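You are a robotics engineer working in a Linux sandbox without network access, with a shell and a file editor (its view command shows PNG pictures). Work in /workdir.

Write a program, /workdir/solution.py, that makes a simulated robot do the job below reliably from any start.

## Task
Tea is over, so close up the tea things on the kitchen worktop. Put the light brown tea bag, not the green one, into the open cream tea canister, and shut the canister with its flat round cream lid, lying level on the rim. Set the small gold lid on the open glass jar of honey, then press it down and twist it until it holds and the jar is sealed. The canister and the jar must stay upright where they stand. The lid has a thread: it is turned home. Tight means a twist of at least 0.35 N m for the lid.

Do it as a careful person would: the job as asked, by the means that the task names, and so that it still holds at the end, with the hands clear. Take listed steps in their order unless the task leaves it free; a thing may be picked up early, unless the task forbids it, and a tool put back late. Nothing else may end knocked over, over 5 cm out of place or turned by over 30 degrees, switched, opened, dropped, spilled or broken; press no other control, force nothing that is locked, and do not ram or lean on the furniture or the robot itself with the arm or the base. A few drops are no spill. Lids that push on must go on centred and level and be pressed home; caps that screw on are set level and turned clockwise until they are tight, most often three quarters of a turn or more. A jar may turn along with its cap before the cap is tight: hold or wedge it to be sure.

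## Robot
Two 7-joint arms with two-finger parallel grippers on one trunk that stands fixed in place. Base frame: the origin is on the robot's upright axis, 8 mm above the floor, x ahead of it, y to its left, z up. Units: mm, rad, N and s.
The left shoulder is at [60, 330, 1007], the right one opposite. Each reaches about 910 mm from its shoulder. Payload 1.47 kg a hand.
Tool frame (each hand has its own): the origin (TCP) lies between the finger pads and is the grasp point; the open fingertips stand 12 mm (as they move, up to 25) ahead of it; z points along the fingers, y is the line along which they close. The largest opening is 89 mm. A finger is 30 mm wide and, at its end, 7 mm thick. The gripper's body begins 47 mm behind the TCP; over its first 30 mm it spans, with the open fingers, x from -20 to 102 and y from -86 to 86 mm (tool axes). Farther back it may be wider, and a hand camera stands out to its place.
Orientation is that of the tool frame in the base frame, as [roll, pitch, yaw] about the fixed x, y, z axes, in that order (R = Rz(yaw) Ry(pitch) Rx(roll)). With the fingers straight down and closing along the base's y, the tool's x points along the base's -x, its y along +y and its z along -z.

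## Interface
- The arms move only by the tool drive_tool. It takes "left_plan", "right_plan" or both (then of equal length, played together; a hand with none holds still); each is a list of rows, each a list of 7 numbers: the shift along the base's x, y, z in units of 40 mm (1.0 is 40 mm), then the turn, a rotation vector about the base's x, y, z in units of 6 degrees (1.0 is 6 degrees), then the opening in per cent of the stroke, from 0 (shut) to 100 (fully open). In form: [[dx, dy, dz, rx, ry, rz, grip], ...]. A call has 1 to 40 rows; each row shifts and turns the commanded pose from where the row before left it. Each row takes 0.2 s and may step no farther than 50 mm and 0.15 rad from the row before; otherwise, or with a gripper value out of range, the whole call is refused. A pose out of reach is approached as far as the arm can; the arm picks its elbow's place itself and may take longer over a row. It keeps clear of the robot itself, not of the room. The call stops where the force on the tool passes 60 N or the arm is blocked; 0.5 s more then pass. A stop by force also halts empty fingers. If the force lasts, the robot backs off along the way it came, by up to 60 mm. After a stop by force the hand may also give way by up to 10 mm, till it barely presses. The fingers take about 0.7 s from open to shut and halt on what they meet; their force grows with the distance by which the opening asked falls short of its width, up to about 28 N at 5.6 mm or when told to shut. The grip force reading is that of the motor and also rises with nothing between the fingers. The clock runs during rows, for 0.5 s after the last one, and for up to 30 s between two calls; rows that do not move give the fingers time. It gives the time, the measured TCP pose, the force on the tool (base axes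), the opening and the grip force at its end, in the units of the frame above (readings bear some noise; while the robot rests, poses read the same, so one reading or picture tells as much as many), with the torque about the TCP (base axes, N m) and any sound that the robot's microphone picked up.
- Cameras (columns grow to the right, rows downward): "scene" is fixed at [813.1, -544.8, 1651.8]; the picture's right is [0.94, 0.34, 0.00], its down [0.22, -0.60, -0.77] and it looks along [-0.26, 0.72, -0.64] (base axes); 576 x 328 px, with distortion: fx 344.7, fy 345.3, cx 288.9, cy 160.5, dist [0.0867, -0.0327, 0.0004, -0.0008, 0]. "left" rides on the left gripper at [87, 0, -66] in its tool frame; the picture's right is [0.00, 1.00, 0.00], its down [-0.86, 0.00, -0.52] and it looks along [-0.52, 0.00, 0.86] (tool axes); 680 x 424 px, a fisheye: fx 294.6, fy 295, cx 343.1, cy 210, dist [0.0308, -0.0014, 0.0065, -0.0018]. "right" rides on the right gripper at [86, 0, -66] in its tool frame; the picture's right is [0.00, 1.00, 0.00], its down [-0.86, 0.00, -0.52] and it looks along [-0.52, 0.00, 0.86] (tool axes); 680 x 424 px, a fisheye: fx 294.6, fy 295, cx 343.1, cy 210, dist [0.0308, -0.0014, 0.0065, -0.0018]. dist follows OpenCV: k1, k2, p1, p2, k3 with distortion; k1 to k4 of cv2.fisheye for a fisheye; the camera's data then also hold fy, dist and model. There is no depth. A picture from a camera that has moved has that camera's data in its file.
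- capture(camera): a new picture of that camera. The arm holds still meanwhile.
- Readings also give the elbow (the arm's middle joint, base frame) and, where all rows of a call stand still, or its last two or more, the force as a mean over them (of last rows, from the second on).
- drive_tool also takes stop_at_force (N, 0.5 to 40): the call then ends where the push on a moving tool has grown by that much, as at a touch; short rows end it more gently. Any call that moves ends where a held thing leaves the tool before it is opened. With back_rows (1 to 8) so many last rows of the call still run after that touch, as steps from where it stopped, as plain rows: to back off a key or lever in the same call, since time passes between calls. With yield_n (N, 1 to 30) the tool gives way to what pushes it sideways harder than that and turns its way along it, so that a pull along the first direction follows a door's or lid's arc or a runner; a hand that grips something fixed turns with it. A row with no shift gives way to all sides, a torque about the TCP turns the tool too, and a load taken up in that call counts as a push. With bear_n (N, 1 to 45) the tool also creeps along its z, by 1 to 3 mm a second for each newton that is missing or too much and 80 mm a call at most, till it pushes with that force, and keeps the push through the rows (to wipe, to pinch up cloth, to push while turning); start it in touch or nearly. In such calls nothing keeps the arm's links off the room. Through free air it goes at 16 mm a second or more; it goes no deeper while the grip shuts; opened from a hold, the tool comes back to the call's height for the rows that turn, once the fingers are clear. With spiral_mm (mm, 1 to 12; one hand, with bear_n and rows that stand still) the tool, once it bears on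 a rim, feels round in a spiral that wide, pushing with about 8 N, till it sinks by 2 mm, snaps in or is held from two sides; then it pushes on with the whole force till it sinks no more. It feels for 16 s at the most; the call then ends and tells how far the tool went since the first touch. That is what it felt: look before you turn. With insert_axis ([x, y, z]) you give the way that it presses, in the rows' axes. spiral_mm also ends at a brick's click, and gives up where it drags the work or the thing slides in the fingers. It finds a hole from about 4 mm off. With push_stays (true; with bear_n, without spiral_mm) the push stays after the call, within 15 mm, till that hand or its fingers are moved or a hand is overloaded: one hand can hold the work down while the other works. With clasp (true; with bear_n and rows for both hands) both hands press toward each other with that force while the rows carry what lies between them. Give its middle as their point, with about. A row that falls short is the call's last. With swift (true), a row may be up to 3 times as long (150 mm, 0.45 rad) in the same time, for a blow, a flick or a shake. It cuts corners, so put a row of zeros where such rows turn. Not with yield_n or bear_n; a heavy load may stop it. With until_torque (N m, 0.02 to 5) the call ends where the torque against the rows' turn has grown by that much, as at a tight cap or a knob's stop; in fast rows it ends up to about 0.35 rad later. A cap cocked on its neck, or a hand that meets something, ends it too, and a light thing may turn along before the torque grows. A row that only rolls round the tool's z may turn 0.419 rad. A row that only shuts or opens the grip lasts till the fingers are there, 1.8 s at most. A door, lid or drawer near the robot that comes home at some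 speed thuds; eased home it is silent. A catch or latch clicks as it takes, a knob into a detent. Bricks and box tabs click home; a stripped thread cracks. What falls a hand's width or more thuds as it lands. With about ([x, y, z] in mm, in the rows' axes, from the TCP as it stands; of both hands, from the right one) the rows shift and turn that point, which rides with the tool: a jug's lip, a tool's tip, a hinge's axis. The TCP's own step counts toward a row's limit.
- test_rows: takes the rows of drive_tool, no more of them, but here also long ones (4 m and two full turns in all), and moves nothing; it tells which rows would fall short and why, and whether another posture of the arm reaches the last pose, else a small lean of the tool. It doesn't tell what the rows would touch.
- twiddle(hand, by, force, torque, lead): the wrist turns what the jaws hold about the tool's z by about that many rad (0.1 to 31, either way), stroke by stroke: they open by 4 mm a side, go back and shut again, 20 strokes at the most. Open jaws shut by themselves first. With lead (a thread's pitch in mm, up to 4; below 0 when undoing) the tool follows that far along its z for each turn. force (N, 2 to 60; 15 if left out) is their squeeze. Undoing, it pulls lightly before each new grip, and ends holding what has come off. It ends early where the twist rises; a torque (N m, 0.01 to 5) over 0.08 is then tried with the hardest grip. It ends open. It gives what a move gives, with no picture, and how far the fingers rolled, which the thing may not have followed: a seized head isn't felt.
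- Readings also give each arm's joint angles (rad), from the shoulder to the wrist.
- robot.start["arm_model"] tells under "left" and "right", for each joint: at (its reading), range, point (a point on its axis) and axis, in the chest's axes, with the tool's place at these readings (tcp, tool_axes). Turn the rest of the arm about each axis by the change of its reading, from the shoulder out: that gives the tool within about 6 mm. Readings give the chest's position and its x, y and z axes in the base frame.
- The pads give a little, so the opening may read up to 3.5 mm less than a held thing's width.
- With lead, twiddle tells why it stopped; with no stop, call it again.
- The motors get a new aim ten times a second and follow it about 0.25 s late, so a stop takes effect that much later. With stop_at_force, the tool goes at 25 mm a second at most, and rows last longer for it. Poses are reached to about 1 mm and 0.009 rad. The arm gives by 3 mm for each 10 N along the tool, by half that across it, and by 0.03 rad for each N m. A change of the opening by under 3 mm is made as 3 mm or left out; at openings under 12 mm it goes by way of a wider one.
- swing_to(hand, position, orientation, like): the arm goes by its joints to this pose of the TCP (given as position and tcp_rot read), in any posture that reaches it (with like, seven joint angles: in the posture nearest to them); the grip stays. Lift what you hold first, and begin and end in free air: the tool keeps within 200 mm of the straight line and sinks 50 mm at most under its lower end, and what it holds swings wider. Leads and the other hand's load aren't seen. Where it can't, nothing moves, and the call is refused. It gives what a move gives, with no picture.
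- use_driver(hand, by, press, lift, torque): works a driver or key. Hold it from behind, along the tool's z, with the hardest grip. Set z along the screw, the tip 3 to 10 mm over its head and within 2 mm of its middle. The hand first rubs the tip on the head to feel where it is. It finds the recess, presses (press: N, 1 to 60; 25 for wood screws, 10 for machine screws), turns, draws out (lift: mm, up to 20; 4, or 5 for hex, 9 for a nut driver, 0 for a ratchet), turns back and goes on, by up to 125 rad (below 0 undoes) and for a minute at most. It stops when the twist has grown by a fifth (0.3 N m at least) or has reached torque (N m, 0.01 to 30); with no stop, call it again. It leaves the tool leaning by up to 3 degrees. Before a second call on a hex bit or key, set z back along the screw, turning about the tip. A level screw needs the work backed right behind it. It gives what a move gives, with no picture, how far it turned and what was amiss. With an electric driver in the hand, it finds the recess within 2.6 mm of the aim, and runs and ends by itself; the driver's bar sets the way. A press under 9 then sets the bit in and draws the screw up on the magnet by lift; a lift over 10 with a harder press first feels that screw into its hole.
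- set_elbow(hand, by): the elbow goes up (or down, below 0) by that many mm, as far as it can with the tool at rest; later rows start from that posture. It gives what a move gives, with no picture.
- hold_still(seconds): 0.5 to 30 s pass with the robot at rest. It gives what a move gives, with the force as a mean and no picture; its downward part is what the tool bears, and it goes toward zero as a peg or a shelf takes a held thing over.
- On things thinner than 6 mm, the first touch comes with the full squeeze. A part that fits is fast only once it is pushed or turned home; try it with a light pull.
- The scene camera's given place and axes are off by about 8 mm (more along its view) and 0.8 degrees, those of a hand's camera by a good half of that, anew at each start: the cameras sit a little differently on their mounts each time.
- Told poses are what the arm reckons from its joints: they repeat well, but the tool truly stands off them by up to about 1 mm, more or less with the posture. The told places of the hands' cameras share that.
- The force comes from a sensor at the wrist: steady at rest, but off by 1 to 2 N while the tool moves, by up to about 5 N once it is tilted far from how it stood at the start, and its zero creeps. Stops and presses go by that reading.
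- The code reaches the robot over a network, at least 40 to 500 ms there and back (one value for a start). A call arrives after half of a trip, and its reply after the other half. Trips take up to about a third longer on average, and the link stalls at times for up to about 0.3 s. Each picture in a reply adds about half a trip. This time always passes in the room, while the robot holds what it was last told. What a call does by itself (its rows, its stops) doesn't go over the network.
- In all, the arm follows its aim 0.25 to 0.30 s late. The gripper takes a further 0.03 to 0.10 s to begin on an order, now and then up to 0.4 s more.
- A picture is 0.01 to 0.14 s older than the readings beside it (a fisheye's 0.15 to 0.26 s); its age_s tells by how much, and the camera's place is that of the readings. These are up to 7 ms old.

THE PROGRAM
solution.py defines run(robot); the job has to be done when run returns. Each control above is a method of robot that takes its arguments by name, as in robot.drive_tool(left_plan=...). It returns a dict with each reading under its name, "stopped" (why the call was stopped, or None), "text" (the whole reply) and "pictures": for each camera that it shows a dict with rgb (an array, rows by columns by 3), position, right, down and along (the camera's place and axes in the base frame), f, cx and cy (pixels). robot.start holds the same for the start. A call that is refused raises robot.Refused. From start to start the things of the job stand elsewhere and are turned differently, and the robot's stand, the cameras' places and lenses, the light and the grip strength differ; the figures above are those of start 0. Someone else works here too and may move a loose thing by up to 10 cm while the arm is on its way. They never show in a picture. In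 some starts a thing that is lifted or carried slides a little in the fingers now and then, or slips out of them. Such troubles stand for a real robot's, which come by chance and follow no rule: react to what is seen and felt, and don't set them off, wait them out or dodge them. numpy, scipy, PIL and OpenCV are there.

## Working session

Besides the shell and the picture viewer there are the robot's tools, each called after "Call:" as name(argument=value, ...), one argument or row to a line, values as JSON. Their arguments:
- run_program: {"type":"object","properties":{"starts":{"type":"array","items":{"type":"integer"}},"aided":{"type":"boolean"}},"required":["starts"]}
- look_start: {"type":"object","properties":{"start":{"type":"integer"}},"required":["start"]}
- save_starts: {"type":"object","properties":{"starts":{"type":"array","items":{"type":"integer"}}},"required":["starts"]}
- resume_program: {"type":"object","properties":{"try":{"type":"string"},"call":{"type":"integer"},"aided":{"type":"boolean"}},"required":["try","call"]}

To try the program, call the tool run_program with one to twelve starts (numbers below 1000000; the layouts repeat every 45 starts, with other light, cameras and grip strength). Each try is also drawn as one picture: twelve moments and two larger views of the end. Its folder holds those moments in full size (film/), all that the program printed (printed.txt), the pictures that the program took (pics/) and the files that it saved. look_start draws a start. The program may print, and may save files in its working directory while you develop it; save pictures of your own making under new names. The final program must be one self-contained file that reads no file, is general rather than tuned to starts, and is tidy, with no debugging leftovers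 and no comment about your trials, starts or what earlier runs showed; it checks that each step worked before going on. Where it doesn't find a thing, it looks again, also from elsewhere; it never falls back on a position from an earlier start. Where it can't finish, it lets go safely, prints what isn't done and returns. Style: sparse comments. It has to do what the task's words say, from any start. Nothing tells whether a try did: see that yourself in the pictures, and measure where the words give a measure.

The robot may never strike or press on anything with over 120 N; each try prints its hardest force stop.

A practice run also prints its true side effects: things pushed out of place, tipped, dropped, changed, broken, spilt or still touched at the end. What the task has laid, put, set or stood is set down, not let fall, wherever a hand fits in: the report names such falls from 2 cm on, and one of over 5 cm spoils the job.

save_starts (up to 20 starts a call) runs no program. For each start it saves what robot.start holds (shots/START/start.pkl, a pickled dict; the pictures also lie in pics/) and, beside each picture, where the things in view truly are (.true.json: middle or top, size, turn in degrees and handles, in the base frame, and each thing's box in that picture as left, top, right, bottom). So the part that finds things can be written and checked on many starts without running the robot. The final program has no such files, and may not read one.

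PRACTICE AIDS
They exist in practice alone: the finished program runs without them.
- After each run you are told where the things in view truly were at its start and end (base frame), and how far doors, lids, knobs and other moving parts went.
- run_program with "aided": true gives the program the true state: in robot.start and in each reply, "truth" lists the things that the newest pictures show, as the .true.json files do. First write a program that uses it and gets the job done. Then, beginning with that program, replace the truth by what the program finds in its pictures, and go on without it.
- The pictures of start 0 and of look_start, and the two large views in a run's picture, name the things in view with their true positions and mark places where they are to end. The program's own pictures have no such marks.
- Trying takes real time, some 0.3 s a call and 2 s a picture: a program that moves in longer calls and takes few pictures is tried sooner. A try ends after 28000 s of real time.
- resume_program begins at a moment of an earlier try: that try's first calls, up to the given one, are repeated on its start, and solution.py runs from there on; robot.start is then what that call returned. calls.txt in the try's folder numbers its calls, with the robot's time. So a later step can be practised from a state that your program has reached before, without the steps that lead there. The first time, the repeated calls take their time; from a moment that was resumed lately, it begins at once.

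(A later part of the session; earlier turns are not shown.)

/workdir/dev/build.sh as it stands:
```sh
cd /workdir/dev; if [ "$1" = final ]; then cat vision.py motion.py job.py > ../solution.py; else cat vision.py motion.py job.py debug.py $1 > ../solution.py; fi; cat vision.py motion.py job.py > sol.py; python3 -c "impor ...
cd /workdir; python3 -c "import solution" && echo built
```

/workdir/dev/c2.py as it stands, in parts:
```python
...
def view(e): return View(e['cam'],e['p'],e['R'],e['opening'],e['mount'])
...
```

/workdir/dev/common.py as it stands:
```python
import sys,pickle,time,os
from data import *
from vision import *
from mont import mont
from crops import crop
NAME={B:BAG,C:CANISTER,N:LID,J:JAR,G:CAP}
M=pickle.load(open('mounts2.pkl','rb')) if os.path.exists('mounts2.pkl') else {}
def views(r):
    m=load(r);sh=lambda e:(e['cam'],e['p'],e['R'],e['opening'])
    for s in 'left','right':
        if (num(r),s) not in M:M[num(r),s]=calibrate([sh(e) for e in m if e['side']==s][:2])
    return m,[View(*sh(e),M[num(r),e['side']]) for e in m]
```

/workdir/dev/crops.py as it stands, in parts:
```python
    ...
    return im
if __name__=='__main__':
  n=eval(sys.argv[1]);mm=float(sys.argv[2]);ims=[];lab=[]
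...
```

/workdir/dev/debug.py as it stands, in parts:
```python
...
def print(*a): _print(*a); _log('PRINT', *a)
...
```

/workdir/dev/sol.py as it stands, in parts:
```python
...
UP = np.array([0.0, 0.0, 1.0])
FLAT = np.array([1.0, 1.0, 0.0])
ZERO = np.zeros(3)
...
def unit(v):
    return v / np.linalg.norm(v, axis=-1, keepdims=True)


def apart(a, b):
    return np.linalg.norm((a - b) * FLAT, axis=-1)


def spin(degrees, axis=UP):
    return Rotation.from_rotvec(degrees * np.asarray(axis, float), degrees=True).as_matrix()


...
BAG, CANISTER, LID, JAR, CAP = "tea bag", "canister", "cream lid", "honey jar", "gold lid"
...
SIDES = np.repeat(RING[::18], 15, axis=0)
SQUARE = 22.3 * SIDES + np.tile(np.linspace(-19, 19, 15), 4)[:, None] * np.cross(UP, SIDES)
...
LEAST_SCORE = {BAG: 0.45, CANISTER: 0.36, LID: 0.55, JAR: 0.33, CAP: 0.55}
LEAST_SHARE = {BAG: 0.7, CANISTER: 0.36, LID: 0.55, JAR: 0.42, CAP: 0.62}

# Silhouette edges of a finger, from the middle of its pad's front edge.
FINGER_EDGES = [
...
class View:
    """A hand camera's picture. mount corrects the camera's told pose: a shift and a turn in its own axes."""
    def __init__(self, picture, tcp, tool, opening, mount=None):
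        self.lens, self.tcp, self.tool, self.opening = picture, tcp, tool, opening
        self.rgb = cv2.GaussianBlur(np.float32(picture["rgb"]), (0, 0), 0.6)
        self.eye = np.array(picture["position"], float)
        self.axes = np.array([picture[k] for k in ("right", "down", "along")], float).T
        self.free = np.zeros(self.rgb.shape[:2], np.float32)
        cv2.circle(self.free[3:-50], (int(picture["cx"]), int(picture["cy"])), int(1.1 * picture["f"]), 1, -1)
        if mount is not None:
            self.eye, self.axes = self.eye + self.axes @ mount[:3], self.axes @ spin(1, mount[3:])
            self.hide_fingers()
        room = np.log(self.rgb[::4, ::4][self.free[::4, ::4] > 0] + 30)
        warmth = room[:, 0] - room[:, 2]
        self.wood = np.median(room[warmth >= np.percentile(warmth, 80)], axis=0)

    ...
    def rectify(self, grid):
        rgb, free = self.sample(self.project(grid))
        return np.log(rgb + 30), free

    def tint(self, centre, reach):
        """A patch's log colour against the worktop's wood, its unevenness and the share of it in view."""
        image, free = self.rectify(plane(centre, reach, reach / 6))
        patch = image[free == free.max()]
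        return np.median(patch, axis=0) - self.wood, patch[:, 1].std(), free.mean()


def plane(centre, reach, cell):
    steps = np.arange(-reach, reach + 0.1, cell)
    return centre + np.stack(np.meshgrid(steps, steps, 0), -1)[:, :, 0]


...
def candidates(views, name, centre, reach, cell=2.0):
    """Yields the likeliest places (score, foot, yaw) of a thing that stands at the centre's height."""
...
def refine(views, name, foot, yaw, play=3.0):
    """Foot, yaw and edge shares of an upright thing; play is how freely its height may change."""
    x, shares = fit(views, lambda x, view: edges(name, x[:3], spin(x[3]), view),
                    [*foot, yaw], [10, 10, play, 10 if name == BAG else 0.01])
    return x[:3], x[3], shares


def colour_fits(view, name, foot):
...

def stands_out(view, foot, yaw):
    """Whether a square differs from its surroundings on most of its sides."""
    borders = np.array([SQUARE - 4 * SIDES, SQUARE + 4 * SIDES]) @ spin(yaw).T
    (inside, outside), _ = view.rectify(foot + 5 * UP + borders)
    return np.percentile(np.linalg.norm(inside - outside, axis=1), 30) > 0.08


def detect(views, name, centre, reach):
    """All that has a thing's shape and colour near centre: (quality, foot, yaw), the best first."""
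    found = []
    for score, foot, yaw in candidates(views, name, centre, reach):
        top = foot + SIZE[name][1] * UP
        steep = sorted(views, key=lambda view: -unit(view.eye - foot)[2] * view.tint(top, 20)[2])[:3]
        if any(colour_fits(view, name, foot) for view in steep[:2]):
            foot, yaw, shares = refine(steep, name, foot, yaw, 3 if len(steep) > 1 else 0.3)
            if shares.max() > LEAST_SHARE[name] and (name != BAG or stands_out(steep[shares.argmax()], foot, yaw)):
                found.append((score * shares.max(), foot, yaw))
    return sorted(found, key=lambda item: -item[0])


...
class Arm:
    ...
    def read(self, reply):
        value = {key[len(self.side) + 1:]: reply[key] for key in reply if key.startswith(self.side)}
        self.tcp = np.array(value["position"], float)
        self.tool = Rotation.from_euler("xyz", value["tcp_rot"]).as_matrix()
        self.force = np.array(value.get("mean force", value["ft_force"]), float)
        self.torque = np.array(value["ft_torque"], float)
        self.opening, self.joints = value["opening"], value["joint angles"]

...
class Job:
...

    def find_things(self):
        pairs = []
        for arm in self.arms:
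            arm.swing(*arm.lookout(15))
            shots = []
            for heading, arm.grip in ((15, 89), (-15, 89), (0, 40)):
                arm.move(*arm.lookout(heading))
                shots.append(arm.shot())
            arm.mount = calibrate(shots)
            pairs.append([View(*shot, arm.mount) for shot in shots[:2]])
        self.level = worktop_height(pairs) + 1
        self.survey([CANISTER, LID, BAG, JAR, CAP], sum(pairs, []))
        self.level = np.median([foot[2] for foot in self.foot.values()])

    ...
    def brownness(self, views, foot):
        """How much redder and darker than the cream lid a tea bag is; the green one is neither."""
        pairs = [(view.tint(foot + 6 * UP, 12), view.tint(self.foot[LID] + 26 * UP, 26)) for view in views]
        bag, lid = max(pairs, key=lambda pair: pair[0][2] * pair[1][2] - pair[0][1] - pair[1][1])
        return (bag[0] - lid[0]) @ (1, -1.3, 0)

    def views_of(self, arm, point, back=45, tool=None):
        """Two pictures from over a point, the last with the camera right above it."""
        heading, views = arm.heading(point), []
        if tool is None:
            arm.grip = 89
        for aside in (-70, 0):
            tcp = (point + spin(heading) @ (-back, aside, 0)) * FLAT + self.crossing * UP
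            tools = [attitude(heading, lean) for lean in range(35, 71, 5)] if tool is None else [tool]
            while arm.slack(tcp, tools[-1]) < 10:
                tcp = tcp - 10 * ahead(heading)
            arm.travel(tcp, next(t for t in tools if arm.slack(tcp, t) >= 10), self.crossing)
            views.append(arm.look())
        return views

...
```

View /workdir/dev/m2118.png

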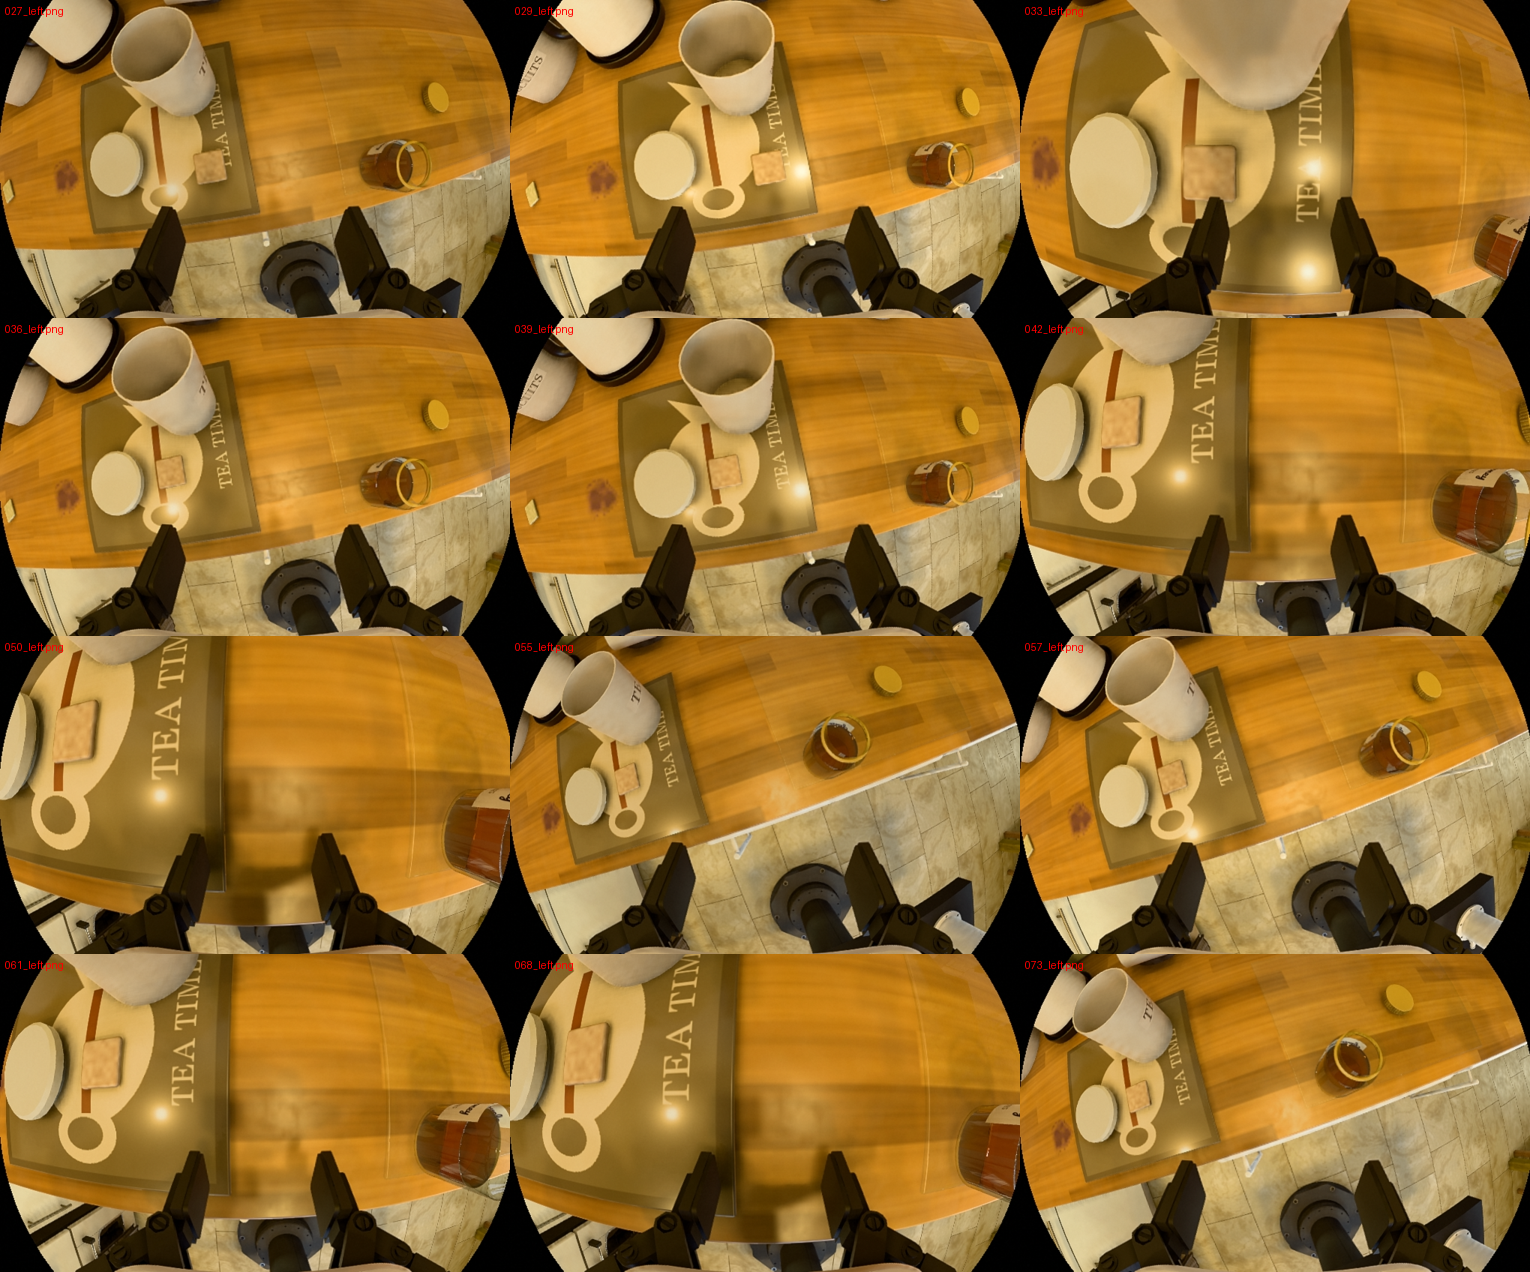

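```bash
cd /workdir/dev; cat /workdir/runs/088_start2118/pics/036_left.json | head -c 700; echo; ls; cat > off.py <<'E'
import json,pickle,glob,sys
from PIL import Image
from sol import *
np.set_printoptions(precision=2,suppress=True,linewidth=200)
def load(run,k,ref,opening=88.7):
    side=k.split('_')[1]
    e=[e for e in pickle.load(open(f'/workdir/runs/{ref}/meta.pkl','rb')) if e['side']==side and e['mount'] is not None][-1]
    A=lambda c: np.array([c[n] for n in ('right','down','along')],float).T
    c=json.load(open(f'/workdir/runs/{run}/pics/{k}.json')); c['rgb']=np.array(Image.open(f'/workdir/runs/{run}/pics/{k}.png').convert('RGB'))
    tool=A(c)@A(e['cam']).T@e['R']; tcp=np.array(c['position'])+tool@e['R'].T@(e['p']-e['cam']['position'])
    return View(c,tcp,tool,opening,e['mount'])
if __name__=='__main__':
  for ks in (('027','029'),('036','039'),('055','057'),('073','076'),('094','096'),('098','101')):
    vs=[load('088_start2118',k+'_left','089_start2118') for k in ks]
    j=Job.__new__(Job); j.foot={LID:np.array([735.9,348.5,913.8])}
    print(ks)
    for q,f,y in detect(vs,BAG,np.array([680,170,913.5]),130):
        borders = np.array([SQUARE - 4 * SIDES, SQUARE + 4 * SIDES]) @ spin(y).T
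        so=[np.percentile(np.linalg.norm(np.subtract(*v.rectify(f+5*UP+borders)[0]),axis=1),30) for v in vs]
        print('  %.2f'%q,f,'%.0f'%y,'brown %.2f'%j.brownness(vs,f),np.array(so),[v.tint(f+6*UP,12)[:2] for v in vs])
E
python3 off.py
```

```text
{"position": [675.4, 131.9, 1228.4], "right": [-0.2021, -0.9794, -0.0032], "down": [-0.9771, 0.2019, -0.0674], "along": [0.0667, -0.0105, -0.9978], "f": 294.6, "cx": 343.1, "cy": 210.0, "fy": 295.0, "dist": [0.0308, -0.0014, 0.0065, -0.0018], "model": "fisheye", "age_s": 0.182}
build.sh
c2.py
callno.py
cam.py
cases4.py
common.py
crops.py
data.py
debug.py
easestat.py
exp_jar2.py
final_v88.py
flips.py
gen4.py
job.py
job_old.py
job_v24.py
job_v28.py
job_v40.py
job_v55.py
job_v72.py
job_v86.py
l.sh
lg.py
lib0.py
lst.py
m2118.png
m3377.png
mont.py
motion.py
motion_v28.py
mounts.pkl
mounts2.pkl
mounts_true.pkl
o.png
reach.py
s.sh
show.sh
sol.py
summ.py
t.py
t_408.py
t_415.py
t_442.py
t_cap.py
t_detect.py
t_finger.py
t_held.py
t_op.py
t_pinch.py
t_plan.py
t_x11.py
v0.py
vision.py
vision_old.py
wob.py
x1.py
x10.py
x11.py
x12.py
x2.py
x3.py
x4.py
x4b.py
x5.py
x6.py
x7.py
x8.py
x9.py
('027', '029')
  0.69 [702.58 198.68 912.39] 0 brown 0.15 [0.47 0.2 ] [(array([0.11, 0.24, 0.89], dtype=float32), np.float32(0.04154858)), (array([0.2 , 0.33, 1.02], dtype=float32), np.float32(0.027216423))]
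  0.38 [639.21 117.05 906.22] -1 brown 0.25 [0.2  0.21] [(array([0.18, 0.22, 0.52], dtype=float32), np.float32(0.0736404)), (array([0.18, 0.24, 0.63], dtype=float32), np.float32(0.029479356))]
('036', '039')
  0.61 [733.67 255.25 912.36] -1 brown 0.16 [0.08 0.09] [(array([0.14, 0.27, 0.95], dtype=float32), np.float32(0.029720416)), (array([0.19, 0.32, 1.  ], dtype=float32), np.float32(0.025174882))]
  0.39 [639.27 117.17 906.22] -1 brown 0.25 [0.2  0.21] [(array([0.18, 0.23, 0.55], dtype=float32), np.float32(0.072876334)), (array([0.17, 0.23, 0.62], dtype=float32), np.float32(0.030191744))]
('055', '057')
  0.41 [639.13 120.58 905.31] -2 brown 0.31 [0.21 0.19] [(array([0.13, 0.16, 0.38], dtype=float32), np.float32(0.02079014)), (array([0.23, 0.3 , 0.75], dtype=float32), np.float32(0.028119398))]
('073', '076')
  0.38 [638.95 114.55 905.63] -2 brown 0.20 [0.22 0.18] [(array([0.16, 0.19, 0.41], dtype=float32), np.float32(0.033189055)), (array([0.24, 0.32, 0.82], dtype=float32), np.float32(0.027877577))]
('094', '096')
('098', '101')
  0.38 [638.96 114.45 906.69] -2 brown 0.20 [0.23 0.15] [(array([0.17, 0.2 , 0.42], dtype=float32), np.float32(0.034555342)), (array([0.23, 0.32, 0.81], dtype=float32), np.float32(0.028289981))]
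```

```bash
cd /workdir/dev; cat data.py; cat t_detect.py; nproc; ls /workdir/runs/*/meta.pkl | wc -l
```

```text
import pickle,glob,os,cv2,numpy as np
np.set_printoptions(precision=2,suppress=True,linewidth=200)
N='tea canister lid';B='breakfast tea bag';C='tea canister';J='clover honey jar';G='lid'
RUNS=sorted(glob.glob('/workdir/runs/019_start*')+glob.glob('/workdir/runs/020_start*'),key=lambda s:int(s.split('start')[1]))
def load(run):
    m=pickle.load(open(run+'/meta.pkl','rb'))
    fs=sorted(f for f in glob.glob(run+'/pics/*.png') if not os.path.basename(f).startswith('000'))
    for e,f in zip(m,fs):
        e['cam']['rgb']=cv2.imread(f)[:,:,::-1].copy();e['file']=f
    return m
def num(run): return int(run.split('start')[1])
def foot(e,n):
    t=e['truth'][n];return np.array(t['centre'][:2]+[t['foot_top_z'][0]])
from common import *
from multiprocessing import Pool
cv2.setNumThreads(1)
t=time.time()
for r in RUNS:views(r)
pickle.dump(M,open('mounts2.pkl','wb'));M0=pickle.load(open('mounts_true.pkl','rb'));D=np.array([M[k]-M0[k] for k in M]);print(D.mean(0),D.std(0),np.abs(D).max(0),time.time()-t)
def job(r):
    m,vs=views(r);out='%2d '%num(r);t=time.time();z=worktop_height([vs[:2],vs[2:4]]);out+='%3.0f'%(z-foot(m[-1],C)[2]);E=[]
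    for n in NAME:
        c=foot(m[-1],n)
        for f in detect([v for e,v in zip(m,vs) if len(e['tag'])==1],NAME[n],*((np.array([700,0,z+4]),650) if n!=B else (foot(m[-1],C),300))),detect([v for e,v in zip(m,vs) if e['tag']==n],NAME[n],c+[5,5,1],130):
            ok=[np.linalg.norm(x[1]-c)<8 for x in f];E.append(f[0][1]-c if f and ok[0] else [np.nan]*3)
            out+=' %2.0f/%2.0f'%(100*max([x[0] for x,o in zip(f,ok) if o]+[0]),100*max([x[0] for x,o in zip(f,ok) if not o]+[0]))
        out+=' |'
    return out+' %.0f'%(time.time()-t),E
print(*NAME.values());EE=[]
for o,E in Pool(2).imap(job,RUNS):print(o);EE.append(E)
print(np.c_[np.nanmean(EE,0),np.nanstd(EE,0)])
2
219
```

```bash
cd /workdir/dev; cat > bagset.py <<'E'
import pickle,glob,os,sys
import sol
from sol import *
from multiprocessing import Pool
cv2.setNumThreads(1)
def pairs(run):
    m=pickle.load(open(run+'/meta.pkl','rb'))
    fs=sorted(f for f in glob.glob(run+'/pics/*.png') if not os.path.basename(f).startswith('000'))
    if len(m)!=len(fs) or not m or 'foot' not in m[0] or 'find_things' not in m[0]['tag']: return
    def V(i):
        e=m[i]; e['cam']['rgb']=cv2.imread(fs[i])[:,:,::-1].copy(); return View(e['cam'],e['p'],e['R'],e['opening'],e['mount'])
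    i=0;n=0
    while i<len(m)-1 and n<6:
        if all('views_of' in m[k]['tag'] and m[k]['opening']>80 for k in (i,i+1)):
            yield m[i+1],[V(i),V(i+1)],fs[i+1]; i+=1;n+=1
        i+=1
def job(run):
    out=[]
    try:
      for e,vs,f in pairs(run):
        if CANISTER not in e['foot']: continue
        c=e['foot'][CANISTER]; centre=vs[1].eye*FLAT+c*UP
        t=e['truth'].get('breakfast tea bag'); 
        for score,foot,yaw in candidates(vs,BAG,centre,200):
            col=[colour_fits(v,BAG,foot) for v in vs]
            foot,yaw,sh=refine(vs,BAG,foot,yaw,3)
            b=np.array([SQUARE-4*SIDES,SQUARE+4*SIDES])@spin(yaw).T
            rect=[v.rectify(foot+5*UP+b) for v in vs]
            out.append(dict(run=run,file=f,score=score,foot=foot,yaw=yaw,sh=sh,col=col,dz=foot[2]-c[2],rect=rect,tint=[v.tint(foot+6*UP,12) for v in vs],
                 true=None if t is None else apart(foot,np.array(t['centre']))<8,known=e['foot'].get(BAG),can=c,lid=e['foot'].get(LID),off=apart(foot,centre),
                 patch=[v.rectify(foot+6*UP+(plane(ZERO,32,1)@spin(yaw).T))[0] for v in vs]))
    except Exception as x: print(run,repr(x))
    return out
if __name__=='__main__':
    R=sorted(os.path.dirname(p) for p in glob.glob('/workdir/runs/*/meta.pkl'))
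    last={}
    for r in R:
        if len(glob.glob(r+'/pics/*.png'))>25: last[r.split('start')[1]]=r
    R=sorted(last.values()); print(len(R))
    D=sum(Pool(2).map(job,R),[]); pickle.dump(D,open('bagset.pkl','wb')); print(len(D),len({d['run'] for d in D}))
E
time timeout 570 python3 bagset.py
```

```text
112
3215 109
real	2m42.664s
user	5m9.222s
sys	0m2.371s
```

```bash
cd /workdir/dev; cat > bagan.py <<'E'
import pickle
from sol import *
np.set_printoptions(precision=2,suppress=True,linewidth=200)
D=pickle.load(open('bagset.pkl','rb'))
for d in D:
    d['q']=d['score']*d['sh'].max()
    d['so']=np.array([np.percentile(np.linalg.norm(r[0][0]-r[0][1],axis=1),30) for r in d['rect']])
    d['ok']=bool(d['true']) if d['true'] is not None else d['known'] is not None and apart(d['known'],d['foot'])<10
    d['pass']=any(d['col']) and d['sh'].max()>0.7
if __name__=='__main__':
    T=[d for d in D if d['ok'] and apart(d['foot'],d['can'])>50]; F=[d for d in D if not d['ok'] and d['pass']]
    print(len(T),sum(d['pass'] for d in T),len(F))
    P=(0,1,5,25,50,75,95,99,100)
    for S,n in (([d for d in T if d['off']<110],'true near'),([d for d in T if d['off']>=110],'true far'),(F,'false')):
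        print(n,len(S))
        for k,f in dict(score=lambda d:d['score'],q=lambda d:d['q'],shmin=lambda d:d['sh'].min(),so=lambda d:d['so'][d['sh'].argmax()],dz=lambda d:d['dz']).items(): print('  ',k,np.percentile([f(d) for d in S],P))
    F.sort(key=lambda d:-d['q']); T.sort(key=lambda d:d['q'])
    rows=[]
    for S in (F[:96],[d for d in T if d['off']<130][:32]):
      for d in S:
        im=cv2.resize(np.uint8((np.exp(d['patch'][1])-30).clip(0,255)),(96,96))[:,:,::-1].copy()
        cv2.putText(im,'%.2f %.2f'%(d['q'],d['so'][d['sh'].argmax()]),(1,10),0,0.4,(255,0,0)); cv2.putText(im,'%.0f'%d['dz'],(1,92),0,0.4,(255,0,0)); rows.append(im)
      while len(rows)%16: rows.append(rows[0]*0)
    cv2.imwrite('o.png',np.vstack([np.hstack(rows[i:i+16]) for i in range(0,len(rows),16)]))
E
python3 bagan.py
```

```text
240 239 283
true near 121
   score [0.58 0.59 0.62 0.66 0.69 0.73 0.79 0.86 0.92]
   q [0.52 0.54 0.59 0.63 0.66 0.7  0.79 0.85 0.92]
   shmin [0.77 0.79 0.84 0.9  0.92 0.95 0.97 0.98 1.  ]
   so [0.07 0.08 0.11 0.37 0.53 0.64 0.87 1.01 1.11]
   dz [-5.34 -5.05 -2.82 -1.33 -0.66  0.24  1.02  1.99  2.19]
true far 119
   score [0.49 0.52 0.55 0.65 0.7  0.74 0.79 0.82 0.83]
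   q [0.4  0.48 0.52 0.63 0.69 0.73 0.78 0.8  0.82]
   shmin [0.   0.   0.74 0.91 0.95 0.97 0.98 1.   1.  ]
   so [0.07 0.08 0.16 0.48 0.65 0.72 0.85 0.91 0.92]
   dz [-5.6  -5.52 -4.62 -3.5  -2.72 -1.84 -0.01  1.06  2.46]
false 283
   score [0.45 0.45 0.45 0.47 0.48 0.53 0.63 0.74 0.91]
   q [0.32 0.32 0.33 0.36 0.4  0.44 0.56 0.72 0.91]
   shmin [0.   0.   0.   0.   0.42 0.65 0.77 0.96 1.  ]
   so [0.03 0.03 0.03 0.05 0.08 0.15 0.23 0.43 0.92]
   dz [-10.11  -7.88  -6.71  -3.48  -1.03   0.36   2.55   3.6    5.15]
```

View /workdir/dev/o.png

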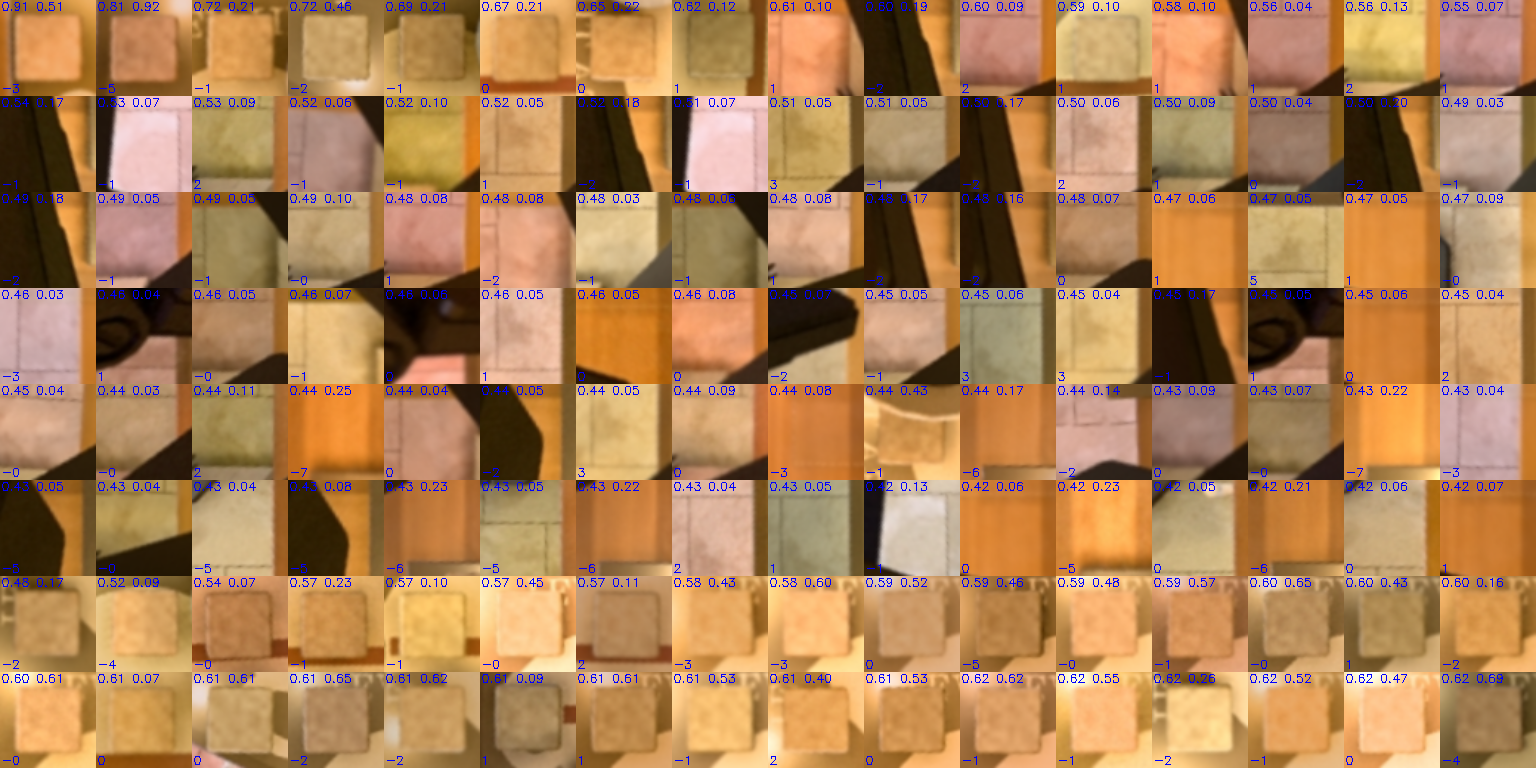

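```bash
cd /workdir/dev; cat > bagan2.py <<'E'
from bagan import *
for d in D:
    if not d['ok'] and d['q']>0.585 and d['sh'].min()>0.8: d['ok']=True
def sides(p):
    out=[]
    for k in range(4):
        r=np.rot90(p,k)[32-17:32+18,32+18:32+28]   # along, across
        out.append(np.median(np.linalg.norm(np.ptp(r,axis=1),axis=1)))
    return np.array(out)
def sides2(p):
    out=[]
    for k in range(4):
        r=np.rot90(p,k)[32-17:32+18,32+19:32+27]
        g=np.linalg.norm(r[:,2:]-r[:,:-2],axis=2).max(1)
        out.append(np.median(g))
    return np.array(out)
for d in D:
    d['e']=np.array([sides(p).min() for p in d['patch']]); d['g']=np.array([sides2(p).min() for p in d['patch']])
T=[d for d in D if d['ok'] and apart(d['foot'],d['can'])>50]; F=[d for d in D if not d['ok'] and d['pass'] and apart(d['foot'],d['can'])>50]
P=(0,1,5,25,50,75,90,95,99,100)
if __name__=='__main__':
  for k,f in dict(e=lambda d:d['e'][d['sh'].argmax()],emin=lambda d:d['e'].min(),g=lambda d:d['g'][d['sh'].argmax()],gmin=lambda d:d['g'].min(),q=lambda d:d['q'],q2=lambda d:d['score']*d['sh'].mean(),q3=lambda d:d['score']*d['sh'].min(),shm=lambda d:d['sh'].mean()).items():
    print(k)
    for S,n in (([d for d in T if d['off']<110],'near'),([d for d in T if d['off']>=110],'far '),(F,'fals')): print('  ',n,np.percentile([f(d) for d in S],P))
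  for d in sorted(F,key=lambda d:-d['score']*d['sh'].mean())[:25]: print(d['file'][14:],'%.2f'%(d['score']*d['sh'].mean()),d['sh'],d['e'],d['so'],'%.0f'%d['dz'],d['col'])
  for d in sorted(T,key=lambda d:d['score']*d['sh'].mean())[:14]: print('T',d['file'][14:],'%.2f'%(d['score']*d['sh'].mean()),d['sh'],d['e'],d['so'],'%.0f'%d['dz'],d['col'],int(d['off']))
E
python3 bagan2.py | sed 's/np.True_/T/g; s/np.False_/F/g'
```

```text
e
   near [0.12 0.16 0.19 0.34 0.4  0.46 0.64 0.86 0.98 1.18]
   far  [0.07 0.13 0.15 0.37 0.7  0.82 0.88 0.9  0.98 0.99]
   fals [0.02 0.03 0.03 0.05 0.07 0.11 0.13 0.14 0.23 0.41]
emin
   near [0.12 0.12 0.18 0.25 0.29 0.34 0.41 0.53 0.71 1.02]
   far  [0.04 0.06 0.1  0.17 0.24 0.36 0.47 0.5  0.8  0.89]
   fals [0.02 0.02 0.03 0.04 0.05 0.07 0.09 0.1  0.12 0.17]
g
   near [0.05 0.1  0.12 0.22 0.26 0.31 0.44 0.52 0.61 0.78]
   far  [0.05 0.07 0.09 0.19 0.42 0.51 0.55 0.57 0.59 0.62]
   fals [0.01 0.01 0.02 0.02 0.03 0.05 0.06 0.07 0.09 0.22]
gmin
   near [0.05 0.06 0.1  0.16 0.18 0.22 0.27 0.34 0.48 0.7 ]
   far  [0.02 0.04 0.06 0.09 0.15 0.24 0.33 0.35 0.42 0.44]
   fals [0.01 0.01 0.01 0.02 0.03 0.04 0.04 0.05 0.07 0.09]
q
   near [0.52 0.55 0.59 0.63 0.67 0.71 0.75 0.81 0.9  0.92]
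   far  [0.4  0.48 0.52 0.63 0.69 0.73 0.78 0.78 0.89 0.92]
   fals [0.32 0.32 0.33 0.36 0.39 0.43 0.48 0.51 0.58 0.61]
q2
   near [0.49 0.54 0.57 0.61 0.65 0.69 0.74 0.79 0.89 0.92]
   far  [0.31 0.34 0.5  0.62 0.67 0.71 0.77 0.78 0.89 0.92]
   fals [0.16 0.17 0.18 0.22 0.28 0.34 0.38 0.4  0.42 0.43]
q3
   near [0.47 0.5  0.55 0.6  0.63 0.68 0.73 0.76 0.89 0.92]
   far  [0.   0.   0.47 0.59 0.65 0.71 0.76 0.77 0.88 0.92]
   fals [0.   0.   0.   0.   0.17 0.31 0.37 0.39 0.42 0.43]
shm
   near [0.81 0.83 0.89 0.92 0.95 0.96 0.97 0.98 1.   1.  ]
   far  [0.47 0.49 0.86 0.93 0.97 0.98 0.99 0.99 1.   1.  ]
   fals [0.35 0.35 0.37 0.43 0.59 0.7  0.74 0.76 0.81 0.84]
072_start408/pics/028_left.png 0.43 [0.77 0.78] [0.03 0.04] [0.27 0.22] -7 [F, T]
087_start437/pics/028_left.png 0.42 [0.82 0.87] [0.11 0.1 ] [0.08 0.08] -3 [T, F]
038_start132/pics/028_left.png 0.42 [0.77 0.79] [0.06 0.03] [0.25 0.22] -6 [F, T]
072_start408/pics/150_right.png 0.42 [0.77 0.77] [0.06 0.05] [0.26 0.23] -5 [F, T]
087_start441/pics/151_right.png 0.42 [0.79 0.71] [0.04 0.03] [0.25 0.27] -7 [F, T]
072_start404/pics/029_left.png 0.42 [0.78 0.72] [0.12 0.03] [0.17 0.17] -6 [F, T]
087_start467/pics/029_left.png 0.42 [0.76 0.77] [0.03 0.04] [0.15 0.21] -6 [F, T]
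040_start134/pics/028_left.png 0.41 [0.73 0.73] [0.12 0.04] [0.15 0.19] -7 [T, T]
087_start441/pics/032_left.png 0.41 [0.77 0.73] [0.06 0.06] [0.19 0.21] -5 [T, T]
038_start132/pics/041_left.png 0.40 [0.8  0.69] [0.06 0.03] [0.23 0.2 ] -6 [T, T]
072_start410/pics/060_left.png 0.40 [0.83 0.69] [0.41 0.09] [0.43 0.07] -1 [T, F]
045_start228/pics/028_left.png 0.40 [0.74 0.74] [0.04 0.04] [0.24 0.18] -7 [F, T]
073_start412/pics/036_left.png 0.40 [0.72 0.73] [0.08 0.05] [0.1  0.22] -5 [T, T]
053_start293/pics/028_left.png 0.40 [0.73 0.77] [0.06 0.03] [0.21 0.18] -5 [T, T]
073_start414/pics/146_right.png 0.40 [0.84 0.82] [0.13 0.07] [0.15 0.12] -6 [T, T]
024_start6/pics/062_left.png 0.39 [0.85 0.71] [0.07 0.08] [0.05 0.09] -5 [T, T]
053_start293/pics/038_left.png 0.39 [0.74 0.73] [0.05 0.03] [0.2  0.18] -4 [T, T]
040_start134/pics/043_left.png 0.39 [0.72 0.71] [0.13 0.04] [0.16 0.19] -5 [T, T]
053_start292/pics/028_left.png 0.39 [0.74 0.75] [0.06 0.04] [0.2 0.2] -6 [F, T]
045_start228/pics/043_left.png 0.39 [0.74 0.73] [0.05 0.03] [0.25 0.19] -8 [F, T]
072_start405/pics/028_left.png 0.39 [0.74 0.76] [0.02 0.03] [0.13 0.18] -8 [F, T]
089_start2118/pics/029_left.png 0.39 [0.77 0.75] [0.03 0.06] [0.2 0.2] -7 [F, T]
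024_start6/pics/090_left.png 0.38 [0.8  0.76] [0.07 0.08] [0.05 0.08] -6 [T, T]
038_start116/pics/023_left.png 0.38 [0.71 0.91] [0.07 0.09] [0.05 0.05] -5 [T, F]
072_start411/pics/028_left.png 0.38 [0.7  0.72] [0.04 0.04] [0.07 0.05] -3 [F, T]
T 024_start1/pics/041_right.png 0.31 [0.25 0.87] [0.06 0.37] [0.11 0.17] -2 [F, T] 125
T 038_start217/pics/038_right.png 0.34 [0.   0.98] [0.09 0.24] [0.05 0.23] -3 [F, T] 120
T 040_start118/pics/022_left.png 0.34 [0.55 0.76] [0.23 0.25] [0.16 0.11] 0 [T, T] 167
T 087_start451/pics/027_right.png 0.36 [0.   0.95] [0.07 0.63] [0.07 0.46] -4 [F, T] 123
T 072_start406/pics/026_right.png 0.36 [0. 1.] [0.04 0.58] [0.03 0.42] -3 [F, T] 122
T 037_start46/pics/073_right.png 0.48 [1.   0.97] [0.27 0.22] [0.77 0.72] -1 [T, T] 263
T 054_start305/pics/036_left.png 0.49 [0.87 0.79] [0.18 0.12] [0.09 0.08] -4 [T, T] 67
T 037_start46/pics/164_right.png 0.50 [0.97 0.97] [0.26 0.26] [0.75 0.69] -1 [T, T] 261
T 053_start291/pics/024_left.png 0.51 [1.   0.97] [0.8  0.14] [0.71 0.32] 2 [F, F] 168
T 037_start46/pics/027_right.png 0.51 [1.   0.98] [0.25 0.28] [0.8  0.62] -0 [T, T] 261
T 037_start46/pics/183_right.png 0.51 [1. 1.] [0.26 0.25] [0.78 0.7 ] -1 [T, T] 261
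T 045_start234/pics/041_left.png 0.53 [0.9  0.92] [0.21 0.28] [0.08 0.07] -0 [T, T] 73
T 071_start316/pics/027_right.png 0.54 [0.97 0.97] [0.38 0.42] [0.73 0.63] -5 [T, T] 254
T 071_start316/pics/075_right.png 0.54 [0.98 0.97] [0.39 0.39] [0.73 0.65] -6 [T, T] 255
```

```bash
cd /workdir/dev; cp vision.py vision_v88.py; cp job.py job_v88.py; python3 - <<'E'
s=open('vision.py').read()
a=s.index('def stands_out'); b=s.index('def detect')
s=s[:a]+'''def sharpness(view, foot, yaw):
    """The step in colour across the faintest side of a square."""
    image, _ = view.rectify(foot + 5 * UP + np.array([SQUARE + out * SIDES for out in range(-3, 5)]) @ spin(yaw).T)
    steps = np.linalg.norm(image[2:] - image[:-2], axis=2).max(0)
    return np.median(steps.reshape(4, -1), axis=1).min()


'''+s[b:]
s=s.replace('''            if shares.max() > LEAST_SHARE[name] and (name != BAG or stands_out(steep[shares.argmax()], foot, yaw)):
                found.append((score * shares.max(), foot, yaw))
''','''            if shares.max() <= LEAST_SHARE[name]:
                continue
            if name != BAG:
                found.append((score * shares.max(), foot, yaw))
            elif score * shares[:2].mean() > SURE_BAG or sharpness(steep[shares.argmax()], foot, yaw) > 0.08:
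                found.append((score * shares[:2].mean(), foot, yaw))
''')
s=s.replace('''JAR: 0.42, CAP: 0.62}
''','''JAR: 0.42, CAP: 0.62}
SURE_BAG = 0.48  # wood grain and floor tiles also form squares, but of lower quality
''')
open('vision.py','w').write(s)
E
sh build.sh; cat > bagfar.py <<'E'
import pickle,glob,os,sys
import sol
from sol import *
from multiprocessing import Pool
cv2.setNumThreads(1); np.set_printoptions(precision=2,suppress=True,linewidth=200)
def job(run):
    m=pickle.load(open(run+'/meta.pkl','rb'))
    fs=sorted(f for f in glob.glob(run+'/pics/*.png') if not os.path.basename(f).startswith('000'))
    mount={e['side']:e['mount'] for e in m if e['mount'] is not None}
    k=[e['foot'] for e in m if BAG in e['foot'] and CANISTER in e['foot']]
    if len(mount)<2 or not k or [e['side'] for e in m[:6]]!=['left']*3+['right']*3: return []
    k=k[0]; vs=[]
    for i in 0,1,3,4:
        e=m[i]; e['cam']['rgb']=cv2.imread(fs[i])[:,:,::-1].copy(); vs.append(View(e['cam'],e['p'],e['R'],e['opening'],mount[e['side']]))
    out=[]
    for kind,views in (('all',vs),('one',vs[1:2]),('one',vs[2:3])):
      for score,foot,yaw in candidates(views,BAG,k[CANISTER],300):
        steep=sorted(views,key=lambda v:-unit(v.eye-foot)[2]*v.tint(foot+7*UP,20)[2])[:3]
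        if any(colour_fits(v,BAG,foot) for v in steep[:2]):
            foot,yaw,sh=refine(steep,BAG,foot,yaw,3 if len(steep)>1 else .3)
            j=Job.__new__(Job); j.foot=k
            if sh.max()>0.7: out.append(dict(run=run,kind=kind,ok=apart(foot,k[BAG])<10,q2=score*sh[:2].mean(),q=score*sh.max(),g=sharpness(steep[sh.argmax()],foot,yaw),b=j.brownness(views,foot),foot=foot))
    return out
if __name__=='__main__':
    R=sorted({d['run'] for d in pickle.load(open('bagset.pkl','rb'))})
    D=sum(Pool(2).map(job,R),[]); pickle.dump(D,open('bagfar.pkl','wb'))
    P=(0,1,5,25,50,75,90,95,99,100)
    for kind in 'all','one':
      for ok in True,False:
        S=[d for d in D if d['ok']==ok and d['kind']==kind]; print(kind,ok,len(S))
        for k in 'q2','g','b': print('  ',k,np.percentile([d[k] for d in S],P))
    for d in D:
        if (d['q2']>0.48 or d['g']>0.08)!=d['ok'] and (d['kind']=='all' or not d['ok']): print(d['run'][14:],d['kind'],d['ok'],'%.2f %.2f %.2f'%(d['q2'],d['g'],d['b']),d['foot'])
E
time timeout 570 python3 bagfar.py
```

```text
built
all True 100
   q2 [0.52 0.55 0.62 0.68 0.7  0.73 0.75 0.76 0.78 0.78]
   g [0.04 0.04 0.05 0.14 0.21 0.31 0.38 0.41 0.43 0.46]
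   b [0.07 0.07 0.08 0.11 0.13 0.16 0.19 0.22 0.27 0.27]
all False 14
   q2 [0.28 0.29 0.3  0.34 0.37 0.39 0.4  0.43 0.47 0.48]
   g [0.01 0.01 0.01 0.01 0.02 0.04 0.07 0.08 0.1  0.1 ]
   b [-0.07 -0.06 -0.05 -0.01  0.31  0.37  0.43  0.43  0.44  0.44]
one True 194
   q2 [0.53 0.55 0.58 0.65 0.7  0.74 0.76 0.78 0.8  0.81]
   g [0.03 0.04 0.05 0.08 0.15 0.24 0.31 0.35 0.41 0.43]
   b [0.06 0.07 0.08 0.11 0.13 0.16 0.2  0.22 0.27 0.3 ]
one False 83
   q2 [0.33 0.33 0.34 0.36 0.39 0.43 0.48 0.51 0.54 0.55]
   g [0.01 0.01 0.01 0.03 0.04 0.06 0.08 0.1  0.14 0.15]
   b [-0.22 -0.16 -0.1  -0.01  0.07  0.17  0.33  0.37  0.41  0.43]
021_start19 one False 0.39 0.13 0.07 [688.15 276.05 910.58]
038_start116 one False 0.49 0.06 -0.01 [484.35  63.02 922.15]
040_start109 one False 0.38 0.15 0.09 [687.53 275.13 911.04]
040_start121 all False 0.39 0.10 0.01 [568.97 277.56 912.32]
045_start236 one False 0.51 0.10 -0.08 [542.27 189.71 921.18]
053_start287 one False 0.34 0.13 0.04 [761.92 348.44 923.06]
054_start300 one False 0.44 0.09 -0.10 [544.04 168.64 905.43]
054_start317 one False 0.38 0.10 0.09 [757.59 341.06 918.6 ]
072_start403 one False 0.53 0.06 0.31 [679.08 -82.79 921.51]
073_start412 one False 0.52 0.04 0.14 [679.07 286.25 917.15]
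073_start416 one False 0.50 0.06 -0.08 [545.04 188.91 919.23]
086_start431 one False 0.51 0.05 0.10 [483.86  60.57 921.16]
086_start434 one False 0.50 0.07 -0.06 [531.75 181.64 913.  ]
086_start435 one False 0.40 0.08 -0.05 [539.06 172.68 903.34]
087_start442 all False 0.48 0.02 0.43 [ 533.16 -442.27  905.38]
087_start460 one False 0.55 0.14 -0.12 [535.76 167.62 921.52]
087_start460 one False 0.38 0.09 0.05 [773.47 198.68 921.52]
real	1m17.588s
user	2m31.317s
sys	0m0.389s
```

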